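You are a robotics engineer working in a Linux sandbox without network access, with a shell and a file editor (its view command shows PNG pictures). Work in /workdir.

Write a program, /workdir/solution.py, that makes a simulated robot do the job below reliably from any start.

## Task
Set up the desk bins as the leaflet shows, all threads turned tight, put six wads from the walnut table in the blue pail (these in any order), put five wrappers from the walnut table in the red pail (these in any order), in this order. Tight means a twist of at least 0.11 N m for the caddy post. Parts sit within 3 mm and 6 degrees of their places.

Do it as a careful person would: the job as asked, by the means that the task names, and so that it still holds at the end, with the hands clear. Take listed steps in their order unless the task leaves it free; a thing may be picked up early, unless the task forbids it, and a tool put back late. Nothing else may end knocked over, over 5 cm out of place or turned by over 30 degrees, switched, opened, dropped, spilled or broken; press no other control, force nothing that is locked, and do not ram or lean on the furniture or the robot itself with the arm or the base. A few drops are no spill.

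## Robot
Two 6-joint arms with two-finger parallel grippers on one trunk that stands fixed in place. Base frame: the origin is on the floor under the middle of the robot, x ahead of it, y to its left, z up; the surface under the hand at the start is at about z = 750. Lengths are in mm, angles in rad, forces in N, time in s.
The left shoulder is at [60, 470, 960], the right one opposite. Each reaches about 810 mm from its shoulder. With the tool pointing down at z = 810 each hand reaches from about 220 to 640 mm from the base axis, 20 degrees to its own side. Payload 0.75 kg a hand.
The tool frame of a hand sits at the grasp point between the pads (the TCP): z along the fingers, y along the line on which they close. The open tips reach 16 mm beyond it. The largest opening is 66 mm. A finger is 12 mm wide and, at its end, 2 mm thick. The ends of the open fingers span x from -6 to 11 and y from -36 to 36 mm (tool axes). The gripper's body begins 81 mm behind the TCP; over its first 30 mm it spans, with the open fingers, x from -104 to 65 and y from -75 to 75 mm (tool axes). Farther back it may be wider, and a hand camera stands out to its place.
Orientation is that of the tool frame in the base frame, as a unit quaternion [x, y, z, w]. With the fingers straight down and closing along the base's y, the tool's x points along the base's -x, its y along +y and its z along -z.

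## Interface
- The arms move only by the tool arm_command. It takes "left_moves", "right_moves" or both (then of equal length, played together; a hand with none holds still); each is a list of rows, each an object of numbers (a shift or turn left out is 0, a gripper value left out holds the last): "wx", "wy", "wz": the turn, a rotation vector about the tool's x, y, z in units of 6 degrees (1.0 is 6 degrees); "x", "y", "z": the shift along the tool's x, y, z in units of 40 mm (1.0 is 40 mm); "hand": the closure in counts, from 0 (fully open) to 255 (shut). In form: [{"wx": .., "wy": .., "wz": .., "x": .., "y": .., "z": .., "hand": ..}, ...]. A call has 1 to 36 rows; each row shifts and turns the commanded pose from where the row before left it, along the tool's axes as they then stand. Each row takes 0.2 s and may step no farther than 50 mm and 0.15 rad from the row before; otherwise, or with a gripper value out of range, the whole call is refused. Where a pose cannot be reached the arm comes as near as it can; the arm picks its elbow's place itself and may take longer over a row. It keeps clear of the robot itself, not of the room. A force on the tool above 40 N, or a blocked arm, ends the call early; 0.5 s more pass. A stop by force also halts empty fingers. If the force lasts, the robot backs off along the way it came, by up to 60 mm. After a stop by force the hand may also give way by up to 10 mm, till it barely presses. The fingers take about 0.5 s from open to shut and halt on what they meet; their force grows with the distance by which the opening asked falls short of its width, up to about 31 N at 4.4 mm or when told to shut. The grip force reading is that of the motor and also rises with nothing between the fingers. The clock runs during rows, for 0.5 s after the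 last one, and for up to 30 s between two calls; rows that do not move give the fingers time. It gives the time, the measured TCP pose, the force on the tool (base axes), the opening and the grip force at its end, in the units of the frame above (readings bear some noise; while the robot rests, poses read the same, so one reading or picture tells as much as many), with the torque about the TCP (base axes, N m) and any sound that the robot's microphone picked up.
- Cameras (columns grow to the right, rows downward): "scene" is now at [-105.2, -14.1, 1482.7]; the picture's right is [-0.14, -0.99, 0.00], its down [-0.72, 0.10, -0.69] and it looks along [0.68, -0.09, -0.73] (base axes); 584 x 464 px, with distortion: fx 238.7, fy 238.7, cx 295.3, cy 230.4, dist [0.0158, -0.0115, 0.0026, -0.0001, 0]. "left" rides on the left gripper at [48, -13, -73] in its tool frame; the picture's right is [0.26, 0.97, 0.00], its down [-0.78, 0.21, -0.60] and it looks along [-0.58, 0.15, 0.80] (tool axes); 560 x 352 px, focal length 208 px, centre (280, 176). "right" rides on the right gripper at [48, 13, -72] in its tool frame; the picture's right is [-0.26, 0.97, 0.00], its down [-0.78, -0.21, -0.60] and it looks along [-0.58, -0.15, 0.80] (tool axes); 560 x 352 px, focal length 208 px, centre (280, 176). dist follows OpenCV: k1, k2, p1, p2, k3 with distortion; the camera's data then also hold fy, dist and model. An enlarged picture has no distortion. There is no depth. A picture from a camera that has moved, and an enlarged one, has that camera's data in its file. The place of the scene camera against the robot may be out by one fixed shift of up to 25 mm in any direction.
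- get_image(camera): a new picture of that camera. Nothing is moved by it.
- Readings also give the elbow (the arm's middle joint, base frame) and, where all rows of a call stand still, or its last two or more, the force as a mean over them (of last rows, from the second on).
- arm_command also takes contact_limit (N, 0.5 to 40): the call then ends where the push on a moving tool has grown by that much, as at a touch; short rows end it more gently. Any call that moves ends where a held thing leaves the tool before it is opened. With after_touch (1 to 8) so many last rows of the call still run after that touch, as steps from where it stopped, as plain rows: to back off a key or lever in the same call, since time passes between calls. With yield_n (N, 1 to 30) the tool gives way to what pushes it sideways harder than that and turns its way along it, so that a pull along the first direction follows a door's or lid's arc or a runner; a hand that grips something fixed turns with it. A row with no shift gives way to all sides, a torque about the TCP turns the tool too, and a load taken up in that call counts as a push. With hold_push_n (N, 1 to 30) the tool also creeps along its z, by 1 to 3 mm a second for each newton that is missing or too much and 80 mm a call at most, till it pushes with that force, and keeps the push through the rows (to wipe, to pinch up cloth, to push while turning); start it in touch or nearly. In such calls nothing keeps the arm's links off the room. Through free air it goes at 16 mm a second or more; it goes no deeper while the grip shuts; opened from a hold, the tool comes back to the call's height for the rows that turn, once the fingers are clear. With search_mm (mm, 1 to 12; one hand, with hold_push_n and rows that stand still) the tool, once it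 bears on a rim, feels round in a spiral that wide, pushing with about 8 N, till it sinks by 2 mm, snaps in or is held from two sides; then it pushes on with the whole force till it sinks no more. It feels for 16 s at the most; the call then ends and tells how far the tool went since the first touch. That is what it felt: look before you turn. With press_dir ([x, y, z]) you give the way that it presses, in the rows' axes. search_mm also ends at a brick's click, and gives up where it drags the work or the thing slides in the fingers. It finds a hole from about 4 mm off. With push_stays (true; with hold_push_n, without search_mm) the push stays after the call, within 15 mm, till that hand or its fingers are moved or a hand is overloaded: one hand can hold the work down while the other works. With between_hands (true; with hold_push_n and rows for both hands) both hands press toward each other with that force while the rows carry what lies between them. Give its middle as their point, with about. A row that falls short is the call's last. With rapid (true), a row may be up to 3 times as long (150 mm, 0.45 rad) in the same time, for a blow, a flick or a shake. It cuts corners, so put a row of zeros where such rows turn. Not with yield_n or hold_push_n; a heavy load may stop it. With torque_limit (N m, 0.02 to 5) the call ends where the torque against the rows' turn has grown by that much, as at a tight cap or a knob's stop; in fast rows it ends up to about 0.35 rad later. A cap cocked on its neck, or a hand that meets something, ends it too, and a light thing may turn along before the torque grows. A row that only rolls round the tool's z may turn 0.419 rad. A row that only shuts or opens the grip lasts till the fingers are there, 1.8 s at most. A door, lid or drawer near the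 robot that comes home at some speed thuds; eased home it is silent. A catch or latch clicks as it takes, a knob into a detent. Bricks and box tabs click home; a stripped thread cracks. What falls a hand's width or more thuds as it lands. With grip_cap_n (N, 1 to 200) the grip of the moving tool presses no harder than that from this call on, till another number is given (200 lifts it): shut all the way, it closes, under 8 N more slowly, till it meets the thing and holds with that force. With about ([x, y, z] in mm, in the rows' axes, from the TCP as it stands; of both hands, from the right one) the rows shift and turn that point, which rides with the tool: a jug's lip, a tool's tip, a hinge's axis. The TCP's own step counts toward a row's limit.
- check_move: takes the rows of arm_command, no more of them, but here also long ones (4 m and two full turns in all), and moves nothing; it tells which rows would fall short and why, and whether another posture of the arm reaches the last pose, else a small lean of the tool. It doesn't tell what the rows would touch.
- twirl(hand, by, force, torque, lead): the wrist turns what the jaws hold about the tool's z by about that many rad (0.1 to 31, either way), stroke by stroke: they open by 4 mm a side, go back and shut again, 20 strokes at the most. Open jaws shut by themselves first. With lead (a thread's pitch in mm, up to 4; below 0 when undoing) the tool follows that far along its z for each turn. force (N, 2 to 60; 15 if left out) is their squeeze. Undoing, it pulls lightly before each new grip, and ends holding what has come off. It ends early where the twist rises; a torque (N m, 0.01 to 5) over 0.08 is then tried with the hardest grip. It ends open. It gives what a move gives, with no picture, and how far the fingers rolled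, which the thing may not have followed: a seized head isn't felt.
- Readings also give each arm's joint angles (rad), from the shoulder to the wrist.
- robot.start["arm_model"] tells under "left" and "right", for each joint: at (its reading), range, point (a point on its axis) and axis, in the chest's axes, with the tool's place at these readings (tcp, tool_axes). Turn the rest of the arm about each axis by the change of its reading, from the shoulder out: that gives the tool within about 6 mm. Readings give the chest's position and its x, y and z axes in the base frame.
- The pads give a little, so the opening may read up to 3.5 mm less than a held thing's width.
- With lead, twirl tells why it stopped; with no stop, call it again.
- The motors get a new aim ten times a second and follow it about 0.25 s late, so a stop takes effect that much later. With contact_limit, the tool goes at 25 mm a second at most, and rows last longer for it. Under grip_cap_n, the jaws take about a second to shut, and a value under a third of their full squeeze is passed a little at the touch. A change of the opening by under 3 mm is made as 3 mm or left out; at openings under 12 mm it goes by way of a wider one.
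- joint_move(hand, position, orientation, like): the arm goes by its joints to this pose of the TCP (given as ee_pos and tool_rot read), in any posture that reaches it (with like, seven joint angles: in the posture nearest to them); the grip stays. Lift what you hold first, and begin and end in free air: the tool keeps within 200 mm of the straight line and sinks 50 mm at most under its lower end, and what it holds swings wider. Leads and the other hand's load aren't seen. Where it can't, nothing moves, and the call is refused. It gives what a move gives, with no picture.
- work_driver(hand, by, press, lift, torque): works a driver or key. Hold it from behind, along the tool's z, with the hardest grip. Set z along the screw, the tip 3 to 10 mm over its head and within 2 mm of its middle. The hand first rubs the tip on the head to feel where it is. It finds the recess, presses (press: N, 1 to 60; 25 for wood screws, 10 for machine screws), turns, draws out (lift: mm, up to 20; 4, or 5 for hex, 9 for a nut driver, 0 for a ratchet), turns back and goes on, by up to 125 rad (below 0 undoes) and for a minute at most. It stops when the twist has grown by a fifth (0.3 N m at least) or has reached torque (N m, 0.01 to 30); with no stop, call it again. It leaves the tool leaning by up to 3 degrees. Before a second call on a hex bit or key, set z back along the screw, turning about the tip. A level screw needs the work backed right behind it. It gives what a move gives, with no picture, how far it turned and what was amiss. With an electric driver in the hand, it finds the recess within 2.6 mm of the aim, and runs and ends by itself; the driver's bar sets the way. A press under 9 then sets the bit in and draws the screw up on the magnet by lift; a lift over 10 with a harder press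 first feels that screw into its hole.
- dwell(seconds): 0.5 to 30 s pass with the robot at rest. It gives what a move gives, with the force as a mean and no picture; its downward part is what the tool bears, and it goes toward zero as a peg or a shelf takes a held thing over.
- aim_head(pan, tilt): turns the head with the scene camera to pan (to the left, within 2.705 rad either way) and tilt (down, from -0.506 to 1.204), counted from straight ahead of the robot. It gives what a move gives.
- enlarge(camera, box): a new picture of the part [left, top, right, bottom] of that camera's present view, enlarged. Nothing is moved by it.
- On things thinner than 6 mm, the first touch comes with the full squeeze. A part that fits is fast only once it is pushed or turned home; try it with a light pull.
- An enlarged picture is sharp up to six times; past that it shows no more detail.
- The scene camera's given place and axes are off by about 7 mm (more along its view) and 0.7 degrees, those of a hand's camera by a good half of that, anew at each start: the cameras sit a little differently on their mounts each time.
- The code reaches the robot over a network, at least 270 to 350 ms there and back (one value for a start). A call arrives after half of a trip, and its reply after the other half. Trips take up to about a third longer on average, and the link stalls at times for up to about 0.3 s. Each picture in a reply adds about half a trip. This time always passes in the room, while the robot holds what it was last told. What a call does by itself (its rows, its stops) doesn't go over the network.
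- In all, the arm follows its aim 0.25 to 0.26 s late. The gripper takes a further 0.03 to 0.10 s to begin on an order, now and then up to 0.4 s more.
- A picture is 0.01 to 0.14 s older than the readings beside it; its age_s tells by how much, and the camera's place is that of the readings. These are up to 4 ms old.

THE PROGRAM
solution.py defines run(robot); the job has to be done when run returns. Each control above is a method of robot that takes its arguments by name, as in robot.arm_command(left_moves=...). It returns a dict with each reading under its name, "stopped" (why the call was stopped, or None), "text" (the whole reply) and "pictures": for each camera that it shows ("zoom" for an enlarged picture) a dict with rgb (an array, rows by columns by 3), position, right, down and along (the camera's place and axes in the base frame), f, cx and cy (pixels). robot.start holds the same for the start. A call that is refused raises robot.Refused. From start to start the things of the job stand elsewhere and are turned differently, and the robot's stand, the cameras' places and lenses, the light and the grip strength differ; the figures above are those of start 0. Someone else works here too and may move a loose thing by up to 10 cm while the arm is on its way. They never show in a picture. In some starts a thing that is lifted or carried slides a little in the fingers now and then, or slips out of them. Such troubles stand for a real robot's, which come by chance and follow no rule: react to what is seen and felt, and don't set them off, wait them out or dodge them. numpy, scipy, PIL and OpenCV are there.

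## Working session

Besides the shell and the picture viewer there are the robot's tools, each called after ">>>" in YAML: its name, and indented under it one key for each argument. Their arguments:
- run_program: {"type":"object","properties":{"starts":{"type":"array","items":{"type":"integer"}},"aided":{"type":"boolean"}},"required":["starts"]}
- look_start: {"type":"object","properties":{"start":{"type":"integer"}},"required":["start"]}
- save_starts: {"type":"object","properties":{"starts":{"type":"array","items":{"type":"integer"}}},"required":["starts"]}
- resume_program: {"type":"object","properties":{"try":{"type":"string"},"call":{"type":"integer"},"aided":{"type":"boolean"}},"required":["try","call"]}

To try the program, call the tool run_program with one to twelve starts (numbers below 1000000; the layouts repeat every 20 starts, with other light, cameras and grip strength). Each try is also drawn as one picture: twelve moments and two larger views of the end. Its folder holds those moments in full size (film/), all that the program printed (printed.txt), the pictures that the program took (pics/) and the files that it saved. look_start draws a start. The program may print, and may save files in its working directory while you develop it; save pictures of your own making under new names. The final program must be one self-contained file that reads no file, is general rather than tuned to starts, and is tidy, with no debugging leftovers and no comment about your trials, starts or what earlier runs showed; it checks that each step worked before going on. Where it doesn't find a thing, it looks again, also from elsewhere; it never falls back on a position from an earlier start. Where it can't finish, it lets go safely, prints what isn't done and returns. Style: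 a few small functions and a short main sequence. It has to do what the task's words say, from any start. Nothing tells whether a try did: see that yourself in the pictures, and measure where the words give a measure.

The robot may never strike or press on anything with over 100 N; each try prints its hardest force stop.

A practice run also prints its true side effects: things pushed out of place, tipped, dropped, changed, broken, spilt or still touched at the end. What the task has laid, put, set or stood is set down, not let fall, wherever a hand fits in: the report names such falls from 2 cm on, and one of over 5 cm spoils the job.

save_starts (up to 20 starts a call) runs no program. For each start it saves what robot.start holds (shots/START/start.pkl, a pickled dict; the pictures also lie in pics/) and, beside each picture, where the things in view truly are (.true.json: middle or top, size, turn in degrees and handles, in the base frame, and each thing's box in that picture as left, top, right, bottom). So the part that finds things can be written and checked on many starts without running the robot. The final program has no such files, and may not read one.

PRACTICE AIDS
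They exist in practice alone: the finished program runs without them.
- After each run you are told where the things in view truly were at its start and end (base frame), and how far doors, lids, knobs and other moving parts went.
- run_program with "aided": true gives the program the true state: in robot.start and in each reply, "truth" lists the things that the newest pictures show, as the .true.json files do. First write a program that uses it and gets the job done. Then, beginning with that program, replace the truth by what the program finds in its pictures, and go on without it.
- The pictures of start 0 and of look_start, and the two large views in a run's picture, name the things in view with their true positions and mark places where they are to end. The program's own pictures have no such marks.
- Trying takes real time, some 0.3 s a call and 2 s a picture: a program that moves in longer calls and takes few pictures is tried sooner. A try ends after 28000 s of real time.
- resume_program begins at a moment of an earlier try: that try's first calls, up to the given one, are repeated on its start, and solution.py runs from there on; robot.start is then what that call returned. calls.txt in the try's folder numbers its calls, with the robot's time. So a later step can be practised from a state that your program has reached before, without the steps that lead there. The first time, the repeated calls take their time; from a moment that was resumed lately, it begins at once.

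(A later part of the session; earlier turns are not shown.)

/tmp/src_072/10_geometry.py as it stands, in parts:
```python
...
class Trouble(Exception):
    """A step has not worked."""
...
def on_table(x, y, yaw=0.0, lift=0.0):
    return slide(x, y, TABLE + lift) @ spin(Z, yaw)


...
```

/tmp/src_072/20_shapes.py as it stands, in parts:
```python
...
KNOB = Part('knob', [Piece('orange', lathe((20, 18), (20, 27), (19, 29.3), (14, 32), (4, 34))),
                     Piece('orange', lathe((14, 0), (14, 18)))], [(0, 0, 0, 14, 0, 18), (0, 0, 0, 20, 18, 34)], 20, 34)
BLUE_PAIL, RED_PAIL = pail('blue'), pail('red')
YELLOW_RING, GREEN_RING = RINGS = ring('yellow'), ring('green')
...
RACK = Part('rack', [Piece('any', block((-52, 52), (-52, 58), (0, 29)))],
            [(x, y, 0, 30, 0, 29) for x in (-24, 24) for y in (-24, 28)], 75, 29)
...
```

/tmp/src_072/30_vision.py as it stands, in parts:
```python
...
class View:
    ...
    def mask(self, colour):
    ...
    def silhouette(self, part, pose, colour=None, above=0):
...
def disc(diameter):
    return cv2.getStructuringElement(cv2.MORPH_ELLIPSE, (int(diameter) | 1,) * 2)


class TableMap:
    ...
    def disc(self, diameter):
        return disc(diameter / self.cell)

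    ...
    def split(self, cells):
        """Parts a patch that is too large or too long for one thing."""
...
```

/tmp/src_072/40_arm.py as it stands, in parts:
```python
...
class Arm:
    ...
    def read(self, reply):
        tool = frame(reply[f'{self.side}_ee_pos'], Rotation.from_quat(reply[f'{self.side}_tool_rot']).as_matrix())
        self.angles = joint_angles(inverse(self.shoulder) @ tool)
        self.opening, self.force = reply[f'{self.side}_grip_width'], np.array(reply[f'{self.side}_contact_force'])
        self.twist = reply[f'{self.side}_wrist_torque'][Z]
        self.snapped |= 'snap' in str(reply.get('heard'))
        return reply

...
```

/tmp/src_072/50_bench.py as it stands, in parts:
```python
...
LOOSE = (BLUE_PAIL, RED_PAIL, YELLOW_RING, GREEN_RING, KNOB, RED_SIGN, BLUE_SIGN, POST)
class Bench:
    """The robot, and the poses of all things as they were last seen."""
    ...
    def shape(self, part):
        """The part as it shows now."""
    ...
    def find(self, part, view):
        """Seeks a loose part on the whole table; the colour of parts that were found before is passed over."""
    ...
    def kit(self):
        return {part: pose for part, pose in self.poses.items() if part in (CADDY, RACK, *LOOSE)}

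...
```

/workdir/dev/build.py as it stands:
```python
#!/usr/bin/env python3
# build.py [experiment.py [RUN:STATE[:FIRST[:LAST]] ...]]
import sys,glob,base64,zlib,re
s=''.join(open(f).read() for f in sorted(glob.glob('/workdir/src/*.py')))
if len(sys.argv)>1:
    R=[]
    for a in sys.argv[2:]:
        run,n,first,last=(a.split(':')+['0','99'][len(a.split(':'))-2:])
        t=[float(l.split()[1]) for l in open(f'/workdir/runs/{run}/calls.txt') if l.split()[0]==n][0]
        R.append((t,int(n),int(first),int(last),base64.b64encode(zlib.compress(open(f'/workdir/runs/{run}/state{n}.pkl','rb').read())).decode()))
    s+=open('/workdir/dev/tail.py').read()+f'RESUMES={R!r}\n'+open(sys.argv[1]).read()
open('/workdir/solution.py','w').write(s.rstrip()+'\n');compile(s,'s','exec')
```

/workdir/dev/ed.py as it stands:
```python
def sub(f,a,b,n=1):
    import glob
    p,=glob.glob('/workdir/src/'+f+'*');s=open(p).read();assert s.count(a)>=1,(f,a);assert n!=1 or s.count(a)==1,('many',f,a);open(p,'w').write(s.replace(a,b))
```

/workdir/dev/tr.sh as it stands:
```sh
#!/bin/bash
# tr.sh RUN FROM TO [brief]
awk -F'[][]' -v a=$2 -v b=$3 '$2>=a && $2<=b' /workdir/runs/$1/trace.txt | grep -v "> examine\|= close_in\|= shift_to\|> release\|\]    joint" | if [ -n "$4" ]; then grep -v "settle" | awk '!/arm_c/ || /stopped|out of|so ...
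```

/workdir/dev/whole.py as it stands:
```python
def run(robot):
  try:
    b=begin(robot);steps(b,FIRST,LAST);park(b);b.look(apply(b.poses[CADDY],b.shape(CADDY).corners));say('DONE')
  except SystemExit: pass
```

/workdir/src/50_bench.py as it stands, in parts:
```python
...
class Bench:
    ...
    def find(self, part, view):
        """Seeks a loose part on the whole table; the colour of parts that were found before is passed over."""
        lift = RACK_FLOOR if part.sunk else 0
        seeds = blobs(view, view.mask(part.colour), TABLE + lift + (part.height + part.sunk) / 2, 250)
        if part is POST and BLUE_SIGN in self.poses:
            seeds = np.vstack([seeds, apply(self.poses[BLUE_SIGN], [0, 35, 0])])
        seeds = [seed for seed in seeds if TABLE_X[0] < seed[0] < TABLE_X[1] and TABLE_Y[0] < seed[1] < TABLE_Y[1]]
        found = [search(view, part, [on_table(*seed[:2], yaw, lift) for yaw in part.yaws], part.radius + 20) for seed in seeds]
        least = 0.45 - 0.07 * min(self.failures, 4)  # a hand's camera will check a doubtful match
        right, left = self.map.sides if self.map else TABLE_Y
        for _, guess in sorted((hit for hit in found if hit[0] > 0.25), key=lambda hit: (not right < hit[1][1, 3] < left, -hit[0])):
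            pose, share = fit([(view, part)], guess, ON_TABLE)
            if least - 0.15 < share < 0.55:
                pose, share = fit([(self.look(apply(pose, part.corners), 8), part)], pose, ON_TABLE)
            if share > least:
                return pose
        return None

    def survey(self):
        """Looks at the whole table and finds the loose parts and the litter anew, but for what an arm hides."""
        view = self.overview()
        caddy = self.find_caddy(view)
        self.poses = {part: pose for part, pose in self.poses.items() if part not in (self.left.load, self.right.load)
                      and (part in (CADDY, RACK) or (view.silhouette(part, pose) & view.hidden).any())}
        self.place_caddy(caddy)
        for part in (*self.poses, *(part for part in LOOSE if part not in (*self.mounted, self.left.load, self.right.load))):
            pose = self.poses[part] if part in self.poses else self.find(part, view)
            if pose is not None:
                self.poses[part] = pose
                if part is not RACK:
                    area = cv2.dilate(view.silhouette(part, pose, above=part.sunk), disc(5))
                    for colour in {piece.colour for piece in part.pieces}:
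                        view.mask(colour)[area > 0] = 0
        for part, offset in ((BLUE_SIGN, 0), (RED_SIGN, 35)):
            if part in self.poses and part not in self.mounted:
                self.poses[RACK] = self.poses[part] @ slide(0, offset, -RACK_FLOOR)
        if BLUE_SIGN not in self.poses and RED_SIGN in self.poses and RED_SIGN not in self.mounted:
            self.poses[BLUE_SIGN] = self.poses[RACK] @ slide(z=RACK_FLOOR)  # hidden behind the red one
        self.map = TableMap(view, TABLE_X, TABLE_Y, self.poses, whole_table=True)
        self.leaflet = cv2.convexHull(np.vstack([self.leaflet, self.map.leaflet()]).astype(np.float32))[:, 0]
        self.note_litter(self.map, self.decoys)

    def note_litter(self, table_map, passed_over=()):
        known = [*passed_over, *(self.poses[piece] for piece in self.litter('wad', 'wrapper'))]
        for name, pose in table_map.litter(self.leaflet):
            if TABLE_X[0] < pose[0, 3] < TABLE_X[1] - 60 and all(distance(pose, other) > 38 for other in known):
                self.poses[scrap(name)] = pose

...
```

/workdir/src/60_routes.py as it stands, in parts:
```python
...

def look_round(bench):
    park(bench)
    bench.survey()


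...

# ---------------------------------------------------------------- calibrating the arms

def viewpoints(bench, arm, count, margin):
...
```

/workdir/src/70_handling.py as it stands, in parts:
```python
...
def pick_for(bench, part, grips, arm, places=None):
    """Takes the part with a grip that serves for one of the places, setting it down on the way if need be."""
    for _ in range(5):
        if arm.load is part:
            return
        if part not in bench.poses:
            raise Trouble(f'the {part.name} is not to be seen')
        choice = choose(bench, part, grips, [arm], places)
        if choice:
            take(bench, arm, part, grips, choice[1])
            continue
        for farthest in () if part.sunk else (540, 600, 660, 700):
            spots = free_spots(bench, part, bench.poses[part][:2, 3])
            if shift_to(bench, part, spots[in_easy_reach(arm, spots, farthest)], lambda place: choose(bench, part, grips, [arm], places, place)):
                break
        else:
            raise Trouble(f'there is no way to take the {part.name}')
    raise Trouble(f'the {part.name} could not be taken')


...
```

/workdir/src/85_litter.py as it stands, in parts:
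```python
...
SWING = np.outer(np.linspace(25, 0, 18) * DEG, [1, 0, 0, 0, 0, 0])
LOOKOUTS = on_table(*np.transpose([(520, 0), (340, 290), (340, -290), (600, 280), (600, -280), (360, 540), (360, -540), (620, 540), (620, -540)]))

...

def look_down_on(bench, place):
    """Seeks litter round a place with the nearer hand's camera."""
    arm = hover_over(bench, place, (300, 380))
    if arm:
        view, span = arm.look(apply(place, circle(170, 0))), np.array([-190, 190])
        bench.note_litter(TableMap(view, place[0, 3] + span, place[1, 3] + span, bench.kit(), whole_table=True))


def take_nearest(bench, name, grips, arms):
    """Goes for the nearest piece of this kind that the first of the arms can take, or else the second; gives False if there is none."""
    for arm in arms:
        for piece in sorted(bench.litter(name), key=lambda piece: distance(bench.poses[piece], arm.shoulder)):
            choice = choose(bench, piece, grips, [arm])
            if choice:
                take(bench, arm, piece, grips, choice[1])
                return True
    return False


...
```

>>> resume_program:
  try: "072_start98"
  call: 857
  aided: true

```text
start 98: the program ran to its end; ended at 1515 s after 43 calls; force stops 0; side effects: none; picture: runs/076_start98/film.png
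truly, at the start (base frame, mm): bin caddy middle [560.0, -64.0, 765.0], turned -92.0 degrees; blue pail middle [631.0, 233.0, 810.0], turned 83.0 degrees; blue sign middle [445.0, -480.0, 779.0], turned -77.0 degrees; red pail middle [595.0, -305.0, 810.0], turned -90.0 degrees; red sign middle [411.0, -488.0, 779.0], turned -77.0 degrees; caddy post middle [479.0, -472.0, 834.0], turned 103.0 degrees; carrying knob middle [519.0, 252.0, 767.0], turned -67.0 degrees; yellow pail ring middle [620.0, 456.0, 758.0], turned 49.0 degrees; green pail ring middle [597.0, -489.0, 758.0], turned -82.0 degrees; wad middle [426.0, 99.0, 763.0], turned -164.0 degrees; wad middle [433.0, -66.0, 763.0], turned 93.0 degrees; wad middle [362.0, 340.0, 762.0], turned 39.0 degrees; wad middle [283.0, -421.0, 762.0], turned -67.0 degrees; wad middle [298.0, 70.0, 761.0], turned 0.0 degrees; wad middle [481.0, -327.0, 763.0], turned 105.0 degrees; wrapper middle [512.0, 158.0, 760.0], turned 11.0 degrees
truly, at the end (base frame, mm): bin caddy middle [352.0, 1.0, 765.0], turned -94.0 degrees; blue pail middle [373.0, 79.0, 818.0], turned -92.0 degrees; blue sign middle [296.0, 84.0, 779.0], turned -93.0 degrees; red pail middle [361.0, -82.0, 818.0], turned -94.0 degrees; red sign middle [286.0, -74.0, 779.0], turned -94.0 degrees; caddy post middle [366.0, 0.0, 842.0], turned -4.0 degrees; carrying knob middle [366.0, 0.0, 923.0], turned -128.0 degrees; yellow pail ring middle [373.0, 79.0, 874.0], turned -45.0 degrees; green pail ring middle [361.0, -82.0, 874.0], turned 3.0 degrees; wad middle [344.0, 91.0, 777.0], turned 106.0 degrees; blue pail top [373.0, 79.0, 762.0], turned -92.0 degrees; wad middle [371.0, 114.0, 782.0], turned -122.0 degrees; wad middle [402.0, 83.0, 778.0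], turned 87.0 degrees; wad middle [370.0, 62.0, 774.0], turned 69.0 degrees; wad middle [372.0, 84.0, 795.0], turned 41.0 degrees; wad middle [357.0, 101.0, 809.0], turned -153.0 degrees
[900] DONE
```

>>> resume_program:
  try: "072_start89"
  call: 803
  aided: true

```text
start 89: the program ran to its end; ended at 1461 s after 45 calls; force stops 0; side effects: none; picture: runs/077_start89/film.png
truly, at the start (base frame, mm): bin caddy middle [536.0, -60.0, 765.0], turned -90.0 degrees; blue pail middle [635.0, 189.0, 810.0], turned -104.0 degrees; blue sign middle [433.0, -468.0, 779.0], turned -95.0 degrees; red pail middle [517.0, -298.0, 810.0], turned -180.0 degrees; red sign middle [398.0, -465.0, 779.0], turned -95.0 degrees; caddy post middle [468.0, -471.0, 834.0], turned 85.0 degrees; carrying knob middle [425.0, 330.0, 767.0], turned -28.0 degrees; yellow pail ring middle [674.0, 392.0, 758.0], turned 171.0 degrees; green pail ring middle [719.0, -498.0, 758.0], turned -17.0 degrees; wad middle [419.0, -94.0, 763.0], turned -126.0 degrees; wad middle [299.0, 84.0, 761.0], turned 179.0 degrees; wad middle [252.0, -340.0, 763.0], turned 121.0 degrees; wad middle [481.0, -569.0, 762.0], turned -80.0 degrees; wad middle [316.0, -4.0, 762.0], turned -74.0 degrees; wad middle [412.0, 20.0, 763.0], turned -158.0 degrees; wrapper middle [384.0, -199.0, 760.0], turned 1.0 degrees
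truly, at the end (base frame, mm): bin caddy middle [342.0, -3.0, 765.0], turned -91.0 degrees; blue pail middle [355.0, 79.0, 818.0], turned -90.0 degrees; blue sign middle [282.0, 78.0, 779.0], turned -90.0 degrees; red pail middle [354.0, -84.0, 818.0], turned -90.0 degrees; red sign middle [280.0, -82.0, 779.0], turned -91.0 degrees; caddy post middle [356.0, -3.0, 842.0], turned 18.0 degrees; carrying knob middle [356.0, -3.0, 923.0], turned -90.0 degrees; yellow pail ring middle [355.0, 79.0, 874.0], turned 111.0 degrees; green pail ring middle [354.0, -84.0, 874.0], turned 74.0 degrees; wad middle [353.0, 111.0, 775.0], turned -178.0 degrees; blue pail top [355.0, 79.0, 762.0], turned -90.0 degrees; wad middle [359.0, 73.0, 774.0], turned -12.0 degrees; wad middle [324.0, 93.0, 784.0], turned -96.0 degrees; wad middle [335.0, 52.0, 778.0], turned 144.0 degrees; wad middle [385.0, 96.0, 782.0], turned 83.0 degrees; wad middle [359.0, 97.0, 799.0], turned 65.0 degrees
[848] DONE
```

```bash
cd /workdir; for r in 06[4-9] 07[0-2]; do :; done; ls -d runs/06[2-9]_* runs/07[0-2]_* | wc -l; grep -h "trouble" runs/06[2-9]_*/printed.txt runs/07[0-2]_*/printed.txt | sed 's/\[[0-9]*\]//' | sort | uniq -c | sort -rn | head -60; grep -l "slipped" runs/0[4-7]*/printed.txt | xargs grep "slipped" | grep -v "wrapper has\|wad has" | cut -c1-140
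```

```text
54
     38  trouble bin_piece wrapper red pail : no further wrapper is to be had
     24  trouble mount yellow ring . : the blue pail is no longer where it was
     16  trouble bin_piece wrapper red pail : the wrapper could not be taken
     12  trouble mount green ring . : the red pail is no longer where it was
     12  trouble mount blue sign . : there is no way to take the blue sign
     12  trouble fetch_caddy 1 : the wrapper has slipped out of the fingers
     11  trouble mount red pail . : there is no way to take the red pail
     10  trouble in recover: the left arm has no clear way
     10  trouble fetch_caddy 1 : the wrapper is in the caddy's way
      9  trouble screw_post : the post is no longer where it was
      9  trouble bin_piece wrapper red pail : the wrapper has slipped out of the fingers
      8  trouble bin_piece wad blue pail : the wad is no longer where it was
      7  trouble mount yellow ring . : the yellow ring does not go into its place
      6  trouble bin_piece wrapper red pail : the fingers missed the wrapper
      4  trouble mount green ring . : the green ring does not go into its place
      3  trouble bin_piece wrapper red pail : the wrapper is no longer where it was
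      3  trouble bin_piece wad blue pail : the wad has slipped out of the fingers
      2  trouble screw_post : the fingers missed the post
      2  trouble mount yellow ring . : the yellow ring is not to be seen
      2  trouble mount blue sign . : the blue sign does not go into its place
      2  trouble fetch_caddy 1 : the fingers missed the wad
      2  trouble fetch_caddy 1 : the fingers met something on their way to the caddy
      2  trouble fetch_caddy 1 : the caddy does not come to its place
      2  trouble bin_strays wad blue pail : the wad is no longer where it was
      2  trouble bin_piece wad blue pail : the fingers missed the wad
      1  trouble screw_post : the fingers have lost the post
      1  trouble owls_to_front 0.04 : the red pail's owl does not come to the front
      1  trouble mount yellow ring . : the yellow ring has slipped out of the fingers
      1  trouble mount yellow ring . : the fingers missed the yellow ring
      1  trouble mount red pail . : the fingers missed the red pail
      1  trouble mount knob . : the fingers missed the knob
      1  trouble in recover: the wrapper has slipped out of the fingers
      1  trouble fetch_caddy 1 : the wrapper did not come up
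      1  trouble fetch_caddy 1 : the wad has slipped out of the fingers
      1  trouble fetch_caddy 1 : the fingers missed the wrapper
      1  trouble fetch_caddy 1 : the fingers missed the caddy
      1  trouble fetch_caddy 1 : the caddy is no longer where it was
      1  trouble bin_piece wad blue pail : the wad did not come up
      1  trouble bin_piece wad blue pail : no further wad is to be had
runs/056_start40/printed.txt:[532] trouble lay_ring yellow ring : the yellow ring has slipped out of the fingers
runs/058_start49/printed.txt:[587] trouble mount_sign red sign : the red sign has slipped out of the fingers
runs/070_start75/printed.txt:[701] trouble mount yellow ring . : the yellow ring has slipped out of the fingers
```

```bash
cd /workdir && cat runs/058_start49/printed.txt | head; W=170 dev/tr.sh 058_start49 570 600 | cut -c1-170 | tail -22; grep -l "slipped" runs/0[1-5]*/printed.txt | xargs grep "slipped" | grep -v "wrapper has\|wad has" | cut -c1-140; ls -d runs/0[4-7]* | wc -l; grep -c "STEP put the red sign" runs/0[4-7]*/trace.txt | grep -c ":1"
```

```text
[95] trouble fetch_caddy : the wrapper has slipped out of the fingers
[113] trouble fetch_caddy : the wrapper has slipped out of the fingers
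[243] trouble mount_post : the fingers have lost the post
[587] trouble mount_sign red sign : the red sign has slipped out of the fingers
[594] trouble mount_sign red sign : there is no way to take the red sign
[599] trouble mount_sign red sign : there is no way to take the red sign
[604] trouble mount_sign red sign : there is no way to take the red sign
[609] trouble mount_sign red sign : there is no way to take the red sign
[614] trouble mount_sign red sign : there is no way to take the red sign
[619] trouble mount_sign red sign : there is no way to take the red sign
[586] arm_c r n=1 p=[ 411.1 -444.7 951.8] F=[-1.2 1.4 -0.1] w=15.8 T=-0.12 t=1025.2
[587] arm_c r n=4 p=[ 404.4 -483. 975. ] F=[ 0.7 -0.1 -3.3] w=15.8 T=-0.1 t=1026.8
[587] ! put_in the red sign has slipped out of the fingers
[587] ! hook_in the red sign has slipped out of the fingers
[587] ## trouble mount_sign red sign : the red sign has slipped out of the fingers
[587] checkpoint trouble 587
[587] > recover
[588] arm_c r n=15 p=[ 280.4 -519.8 1076.2] F=[ 0.9 -1.7 -2.8] w=15.8 T=0.01 t=1030.7
[593] fit caddy <[348.3 -7.3 750. ] y-91.1 t0.0> d [-0. -0.1 -0. 0. -0. 0. ] share 0.75
[594] fit red sign <[ 366.8 -529.8 758. ] y175.0 t0.0> d [-2.5 0.2 0. 0. -0. -0.4] share 0.65
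[594] > pick_for red sign . right a(1, 4, 4)
[594] ! pick_for there is no way to take the red sign
[594] ## trouble mount_sign red sign : there is no way to take the red sign
[594] checkpoint trouble 594
[594] > recover
[598] fit caddy <[348.3 -7.3 750. ] y-91.2 t0.0> d [ 0. 0.1 -0. 0. -0. -0. ] share 0.73
[599] fit red sign <[ 370.6 -530. 758. ] y175.0 t0.0> d [-3.4 0.4 0. 0. -0. -0.2] share 0.63
[599] > pick_for red sign . right a(1, 4, 4)
[599] ! pick_for there is no way to take the red sign
[599] ## trouble mount_sign red sign : there is no way to take the red sign
[599] checkpoint trouble 599
[599] > recover
runs/056_start40/printed.txt:[532] trouble lay_ring yellow ring : the yellow ring has slipped out of the fingers
runs/058_start49/printed.txt:[587] trouble mount_sign red sign : the red sign has slipped out of the fingers
116
60
```

```bash
cd /workdir && cat > /tmp/e.py <<'E'
exec(open('dev/ed.py').read())
sub('50','''        for part in (*self.poses, *(part for part in LOOSE if part not in (*self.mounted, self.left.load, self.right.load))):
            pose = self.poses[part] if part in self.poses else self.find(part, view)
            if pose is not None:
                self.poses[part] = pose
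                if part is not RACK:
                    area = cv2.dilate(view.silhouette(part, pose, above=part.sunk), disc(5))
                    for colour in {piece.colour for piece in part.pieces}:
                        view.mask(colour)[area > 0] = 0
''','''        self.note_parts(view)
''')
sub('50','''    def note_litter(''','''    def note_parts(self, view):
        """Seeks the loose parts that are missing; each known part's colours are first taken out of the view."""
        for part in (*self.kit(), *(part for part in LOOSE if part not in (*self.poses, *self.mounted, self.left.load, self.right.load))):
            pose = self.poses[part] if part in self.poses else self.find(part, view)
            if pose is not None and part is not RACK:
                self.poses[part] = pose
                area = cv2.dilate(view.silhouette(part, pose, above=part.sunk), disc(5))
                for colour in {piece.colour for piece in part.pieces}:
                    view.mask(colour)[area > 0] = 0

    def note_litter(''')
sub('50','''"""Seeks a loose part on the whole table; the colour of parts that were found before is passed over."""''','''"""The pose of a loose part wherever the view shows it; or None."""''')
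s=open('src/85_litter.py').read()
i,j=s.index('def look_down_on'),s.index('def take_nearest')
f=s[i:j]
L=[l for l in s.split('\n') if l.startswith('LOOKOUTS')][0]+'\n'
open('src/85_litter.py','w').write((s[:i]+s[j:]).replace(L,''))
f=f.replace("Seeks litter round a place","Seeks litter and missing parts round a place").replace("        bench.note_litter(","        bench.note_parts(view)\n        bench.note_litter(")
sub('60','''# ---------------------------------------------------------------- calibrating the arms
''',f+'''def look_for(bench, part):
    """Seeks a part from all the lookouts, once the scene camera has missed it twice."""
    for lookout in LOOKOUTS if bench.failures else ():
        look_down_on(bench, lookout)
        if part in bench.poses:
            return
    raise Trouble(f'the {part.name} is not to be seen')


# ---------------------------------------------------------------- calibrating the arms
''')
sub('60','''def look_round(bench):''','''# ---------------------------------------------------------------- looking about

LOOKOUTS = on_table(*np.transpose([(520, 0)] + [(x, side * y) for x, y in ((340, 290), (600, 280), (360, 540), (620, 540)) for side in (1, -1)]))


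def look_round(bench):''')
sub('70','''            raise Trouble(f'the {part.name} is not to be seen')
        choice''','''            look_for(bench, part)
        choice''')
E
python3 /tmp/e.py; sed -n '/looking about/,/calibrating the arms/p' src/60_routes.py; grep checkpoint runs/072_start89/trace.txt | head -20
cat > dev/x7.py <<'E'
_find=Bench.find
def blind(self,part,view):
    return None if part in (KNOB,RED_PAIL,YELLOW_RING) and view.rgb.shape[1]>900 else _find(self,part,view)
Bench.find=blind
E
cat dev/whole.py >> dev/x7.py
```

```text
# ---------------------------------------------------------------- looking about

LOOKOUTS = on_table(*np.transpose([(520, 0)] + [(x, side * y) for x, y in ((340, 290), (600, 280), (360, 540), (620, 540)) for side in (1, -1)]))


def look_round(bench):
    park(bench)
    bench.survey()


def views_onto(bench, arm, place, most_slant, ranges, margin):
    """Joint angles, drawn at random, that show this place to the hand's camera."""
    bearing, slant, roll, away = bench.chance.uniform(
        (-np.pi, 0, -np.pi, ranges[0]), (np.pi, most_slant, np.pi, ranges[1]), (2500, 4)).T
    tools = (place @ spin(Z, bearing) @ spin(Y, slant) @ slide(z=away) @ DOWN @ spin(Z, roll)
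             @ spin(Y, 20 * DEG) @ slide(*-arm.mount[:3, 3]))
    angles = arm.angles_for(tools)
    good = (leeway(angles) > 0.1) & (abs(angles[:, 3]) < 1.3) & (tools[:, 2, 2] < -0.5) & (tools[:, 1, 3] * arm.sign > -200)
    angles = angles[good][:300]
    return angles[bench.room().clearance(arm, angles, 66, enough=margin + 1) > margin]


def hover_over(bench, place, ranges):
    """Brings the nearer hand's camera over a place; gives that arm, or None if it does not get there."""
    arm = min(bench.arms, key=lambda arm: distance(arm.shoulder, place))
    angles = views_onto(bench, arm, place, 35 * DEG, ranges, 35)
    if not len(angles):
        return None
    park(bench, but=arm)
    travel(bench, arm, angles[distance(arm.true_frames(angles)[-1] @ arm.mount, place).argmin()])
    return arm


def look_down_on(bench, place):
    """Seeks litter and missing parts round a place with the nearer hand's camera."""
    arm = hover_over(bench, place, (300, 380))
    if arm:
        view, span = arm.look(apply(place, circle(170, 0))), np.array([-190, 190])
        bench.note_parts(view)
        bench.note_litter(TableMap(view, place[0, 3] + span, place[1, 3] + span, bench.kit(), whole_table=True))


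def look_for(bench, part):
    """Seeks a part from all the lookouts, once the scene camera has missed it twice."""
    for lookout in LOOKOUTS if bench.failures else ():
        look_down_on(bench, lookout)
        if part in bench.poses:
            return
    raise Trouble(f'the {part.name} is not to be seen')


# ---------------------------------------------------------------- calibrating the arms
[26] checkpoint find the things 26
[58] checkpoint calibrate the arms 58
[165] checkpoint bring the caddy within reach 165
[199] checkpoint calibrate the arms finely 199
[259] checkpoint screw the post tight 259
[265] checkpoint set the caddy straight 265
[295] checkpoint snap the knob on 295
[330] checkpoint put the blue pail in 330
[366] checkpoint put the red pail in 366
[425] checkpoint turn the owls to the front 425
[458] checkpoint lay the yellow ring on 458
[469] checkpoint snap the yellow ring home 469
[508] checkpoint lay the green ring on 508
[519] checkpoint snap the green ring home 519
[523] checkpoint check the owls 523
[561] checkpoint put the red sign in 561
[616] checkpoint put the blue sign in 616
[618] checkpoint check the owls again 618
[635] checkpoint put wad 1 in the blue pail 635
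[652] checkpoint put wad 2 in the blue pail 652
```

```bash
cd /workdir && python3 dev/build.py dev/x7.py 072_start89:265:6:12
```

```text
(no output)
```

>>> resume_program:
  try: "072_start89"
  call: 265
  aided: true

```text
start 89: the program ran to its end; ended at 965 s after 265 calls; force stops 0; side effects: none; picture: runs/078_start89/film.png
truly, at the start (base frame, mm): bin caddy middle [536.0, -60.0, 765.0], turned -90.0 degrees; blue pail middle [635.0, 189.0, 810.0], turned -104.0 degrees; blue sign middle [433.0, -468.0, 779.0], turned -95.0 degrees; red pail middle [517.0, -298.0, 810.0], turned -180.0 degrees; red sign middle [398.0, -465.0, 779.0], turned -95.0 degrees; caddy post middle [468.0, -471.0, 834.0], turned 85.0 degrees; carrying knob middle [425.0, 330.0, 767.0], turned -28.0 degrees; yellow pail ring middle [674.0, 392.0, 758.0], turned 171.0 degrees; green pail ring middle [719.0, -498.0, 758.0], turned -17.0 degrees; wad middle [419.0, -94.0, 763.0], turned -126.0 degrees; wad middle [299.0, 84.0, 761.0], turned 179.0 degrees; wad middle [252.0, -340.0, 763.0], turned 121.0 degrees; wad middle [481.0, -569.0, 762.0], turned -80.0 degrees; wad middle [316.0, -4.0, 762.0], turned -74.0 degrees; wad middle [412.0, 20.0, 763.0], turned -158.0 degrees; wrapper middle [384.0, -199.0, 760.0], turned 1.0 degrees
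truly, at the end (base frame, mm): bin caddy middle [342.0, -3.0, 765.0], turned -90.0 degrees; blue pail middle [357.0, 74.0, 818.0], turned -91.0 degrees; blue sign middle [432.0, -468.0, 779.0], turned -95.0 degrees; red pail middle [355.0, -85.0, 818.0], turned -93.0 degrees; red sign middle [397.0, -464.0, 779.0], turned -95.0 degrees; caddy post middle [356.0, -3.0, 842.0], turned 18.0 degrees; carrying knob middle [356.0, -3.0, 923.0], turned 60.0 degrees; yellow pail ring middle [357.0, 74.0, 874.0], turned 116.0 degrees; green pail ring middle [719.0, -498.0, 758.0], turned -17.0 degrees; wad middle [329.0, 340.0, 761.0], turned 179.0 degrees; blue pail top [357.0, 74.0, 762.0], turned -91.0 degrees; wad middle [263.0, 301.0, 762.0], turned 62.0 degrees; wad middle [383.0, 403.0, 763.0], turned -68.0 degrees; wad middle [412.0, 255.0, 763.0], turned 143.0 degrees; wad middle [252.0, -340.0, 763.0], turned 121.0 degrees; wrapper middle [342.0, -333.0, 760.0], turned 4.0 degrees
[269] trouble mount knob . : the knob is not to be seen
[361] trouble mount red pail . : the red pail is not to be seen
[431] trouble mount yellow ring . : the yellow ring is not to be seen
[530] DONE
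```

```bash
cd /workdir && W=150 dev/tr.sh 078_start89 265 900 b | grep -v "trim\|weigh\|fit caddy\|checkpoint\|is_down" | head -90
```

```text
[269] STEP snap the knob on
[269] > pick_for knob . right a(12, 4, 4)
[269] ! pick_for the knob is not to be seen
[269] ## trouble mount knob . : the knob is not to be seen
[269] > recover
[273] > pick_for knob . right a(12, 4, 4)
[273] > look_down_on <[520. 0. 750.] y0.0 t0.0>
[275] fit yellow ring <[453.2 269.5 750. ] y-0.0 t0.0> d [-2.4 0.4 0. 0. -0. -0. ] share 0.20 TRUE [674, 392, 758] y171 t0
[275] > look_down_on <[340. 290. 750.] y0.0 t0.0>
[277] fit knob <[426.4 321.9 750. ] y0.0 t0.0> d [ 1.1 1.5 -0. -0. -0. 0. ] share 0.83 TRUE [425, 330, 767] y-28 t0
[277] > shift_to knob a(115, 2) .
[277] > shift_to knob a(149, 2) .
[277] > close_in left knob . <[ 0. 0. 24.] y-120.0 t30.0>
[279] fit knob <[425.8 322.2 750. ] y-0.0 t0.0> d [-0.6 0.2 0. 0. -0. -0. ] share 1.00 TRUE [425, 330, 767] y-28 t0
[279] = examine left knob -> True 0.0s
[284] > set_down left <[478. -67. 750.] y45.0 t0.0>
[286] fit knob <[472. -64.2 773. ] y44.6 t0.4> d [-3.3 1.2 0.5 0. -0. 0. ] share 0.98 TRUE [477, -56, 790] y16 t0
[288] arm_c l n=3 {'contact_limit': 8} p=[479.4 -62.9 770.9] F=[ 2.9 -2.3 -1.2] w=36.4 T=0.0 t=571.9 stopped in row 3 (left hand): the force on the to
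[291] > close_in right knob . <[ 0. 0. 24.] y15.0 t10.0>
[296] fit knob <[477.3 -66.9 750.9] y44.5 t0.3> d [ 1. -1.5 -0. -0. -0. 0. ] share 0.97 TRUE [482, -59, 767] y16 t0
[296] = examine right knob -> True 0.0s
[301] > put_in right <[353.3 -9.7 906. ] y88.7 t0.0> 12
[303] fit knob <[352.5 -11. 919.9] y88.8 t1.4> d [-1.1 -0.4 -2.7 -0. -0.1 0. ] share 1.00 TRUE [356, -5, 936] y60 t2
[310] fit knob <[352.9 -9.2 911.9] y88.7 t0.3> d [-0.3 -0.1 0.7 -0.1 -0.1 0. ] share 0.97 TRUE [356, -3, 928] y60 t1
[310] = put_in right <[353.3 -9.7 906. ] y88.7 t0.0> 12 -> <[353.5 -8.7 906. ] y88.7 t0.0> 0.3s
[310] > snap_home right <[353.9 -9.8 932.2] y103.8 t10.2>
[314] = snap_home right <[353.9 -9.8 932.2] y103.8 t10.2> -> True 0.0s
[324] fit knob <[355.3 -10.6 906. ] y-91.3 t0.0> d [ 2. -0.7 0. 0. -0. -0. ] share 1.00 TRUE [356, -3, 923] y60 t0
[324] STEP put the blue pail in
[324] > sight_owl blue pail
[325] fit blue pail <[634.2 179.8 750. ] y0.0 t0.0> d [ 0.8 0.1 -0. 0. 0. 0. ] share 0.81 TRUE [635, 189, 810] y-104 t0
[325] = sight_owl blue pail -> True 0.0s
[325] > pick_for blue pail . left a(1, 4, 4)
[325] > close_in left blue pail . <[-38.1 -41.3 112.6] y135.8 t10.9>
[328] fit blue pail <[634.4 178.5 750. ] y-105.2 t0.0> d [ 0.3 -1.3 0. -0. -0. -0. ] share 0.91 TRUE [635, 189, 810] y-104 t0
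[328] = examine left blue pail -> True 0.0s
[337] fit blue pail <[352. 86.1 794.8] y-91.2 t0.4> d [-4.1 2.9 1.6 0.1 -0.2 -0. ] share 0.33 TRUE [358, 95, 850] y-90 t2
[337] fit blue pail <[357.1 91.1 791.3] y-91.1 t2.6> d [ 1.9 8. -1.2 2.4 -1.2 0. ] share 0.93 TRUE [358, 95, 850] y-90 t2
[337] fit blue pail <[357.1 91.1 791.3] y-91.8 t2.6> d [19.2 24.5 -3.6 10.7 -9.8 0. ] share 0.93 TRUE [358, 95, 850] y-90 t2
[337] fit blue pail <[357.1 91.1 791.3] y-90.3 t2.6> d [-15.2 -8.8 -3.9 -6. 7.3 -0. ] share 0.89 TRUE [358, 95, 850] y-90 t2
[337] fit blue pail <[355.2 74. 787.9] y-93.8 t5.9> d [ 35.5 24.3 -15.1 11. -18.2 -0. ] share 0.26 TRUE [358, 95, 850] y-90 t2
[337] fit blue pail <[388.6 104.1 788.4] y-87.1 t18.2> d [ -1. -13.4 -15.2 -7.9 2. 0. ] share 0.20 TRUE [358, 95, 850] y-90 t2
[347] fit blue pail <[353. 70.5 772.3] y-91.3 t0.1> d [-0.6 0.5 -0.3 -0.1 0.1 0. ] share 0.92 TRUE [355, 77, 832] y-90 t0
[351] fit blue pail <[354.3 70.4 758.2] y-91.2 t0.1> d [-0.4 -0.2 -0.5 -0.1 0. -0. ] share 0.95 TRUE [356, 77, 818] y-90 t0
[361] fit blue pail <[354.7 70.8 758. ] y-91.2 t0.0> d [-0. 0.9 0. 0. 0. -0. ] share 0.88 TRUE [356, 77, 818] y-90 t0
[361] STEP put the red pail in
[361] > pick_for red pail . right a(12, 4, 4)
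[361] ! pick_for the red pail is not to be seen
[361] ## trouble mount red pail . : the red pail is not to be seen
[361] > recover
[365] > pick_for red pail . right a(12, 4, 4)
[365] > look_down_on <[520. 0. 750.] y0.0 t0.0>
[367] > look_down_on <[340. 290. 750.] y0.0 t0.0>
[369] > look_down_on <[ 340. -290. 750.] y0.0 t0.0>
[373] > look_down_on <[600. 280. 750.] y0.0 t0.0>
[377] fit yellow ring <[675.6 381. 750. ] y0.0 t0.0> d [-0.2 -0.3 0. 0. 0. 0. ] share 0.91 TRUE [674, 392, 758] y171 t0
[377] > look_down_on <[ 600. -280. 750.] y0.0 t0.0>
[381] fit red pail <[ 508.9 -306.2 750. ] y-0.0 t0.0> d [-0.1 0.4 0. 0. 0. -0. ] share 0.97 TRUE [517, -298, 810] y-180 t0
[381] > close_in right red pail . <[-49.8 -26.1 113. ] y-60.0 t4.4>
[384] fit red pail <[ 508.7 -307.1 750. ] y-0.0 t0.0> d [-0.2 -1. -0. 0. 0. 0. ] share 0.96 TRUE [517, -298, 810] y-180 t0
[384] = examine right red pail -> True 0.0s
[392] fit red pail <[ 351.3 -105.7 790.1] y58.4 t0.8> d [-1.4 -1.9 -5. -0.7 -0.4 0. ] share 1.00 TRUE [356, -98, 849] y-117 t1
[401] fit red pail <[351.2 -90.4 775.1] y58.7 t0.1> d [-0.3 -0.7 0.5 -0.2 0. 0. ] share 0.98 TRUE [356, -84, 834] y-117 t0
[405] fit red pail <[351. -91. 758.8] y58.9 t0.1> d [-0.2 -0.4 0.2 -0.1 -0. 0. ] share 0.98 TRUE [356, -84, 818] y-117 t0
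[415] fit red pail <[352.7 -91.4 758. ] y-91.4 t0.0> d [ 1.8 -1.4 0. 0. 0. -0. ] share 0.98 TRUE [356, -84, 818] y-117 t0
[415] STEP turn the owls to the front
[415] > sight_owl blue pail
[416] fit blue pail <[354.7 70.8 758. ] y-91.4 t0.0> d [-0.1 0.8 0. 0. 0. -0. ] share 0.84 TRUE [356, 77, 818] y-90 t0
[416] = sight_owl blue pail -> True 0.0s
[416] > sight_owl red pail
[417] fit red pail <[352.7 -91.4 758. ] y-91.4 t0.0> d [ 1.8 -1.4 0. 0. 0. -0. ] share 0.98 TRUE [356, -84, 818] y-117 t0
[417] = sight_owl red pail -> True 0.0s
[417] > lead_to red pail . <[352.7 -91.4 758. ] y-91.4 t0.0>
[417] > close_in right red pail . <[ 49.8 -26.1 113. ] y-120.0 t4.4>
[420] fit red pail <[351.9 -90.8 758. ] y-118.2 t0.0> d [-0.8 0.6 0. 0. -0. -0. ] share 0.97 TRUE [356, -84, 818] y-117 t0
[420] = examine right red pail -> True 0.0s
[428] = lead_to red pail . <[352.7 -91.4 758. ] y-91.4 t0.0> -> True 0.2s
[430] > sight_owl red pail
[431] fit red pail <[351.9 -92.3 758. ] y-91.4 t0.0> d [-0.8 -0.8 0. 0. 0. -0. ] share 0.97 TRUE [355, -85, 818] y-93 t0
[431] = sight_owl red pail -> True 0.0s
[431] STEP lay the yellow ring on
[431] > pick_for yellow ring . left a(12, 4, 4)
[431] ! pick_for the yellow ring is not to be seen
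[431] ## trouble mount yellow ring . : the yellow ring is not to be seen
[431] > recover
[435] > pick_for yellow ring . left a(12, 4, 4)
[435] > look_down_on <[520. 0. 750.] y0.0 t0.0>
[437] > look_down_on <[340. 290. 750.] y0.0 t0.0>
[439] fit yellow ring <[545.5 202.8 750. ] y0.0 t0.0> d [ 1. 3. -0. -0. -0. 0.] share 0.24 TRUE [674, 392, 758] y171 t0
[440] fit yellow ring <[545. 204.5 750. ] y0.0 t0.0> d [-0.6 1.7 0. 0. 0. -0. ] share 0.14 TRUE [674, 392, 758] y171 t0
```

```bash
cd /workdir && python3 dev/build.py dev/whole.py
```

```text
(no output)
```

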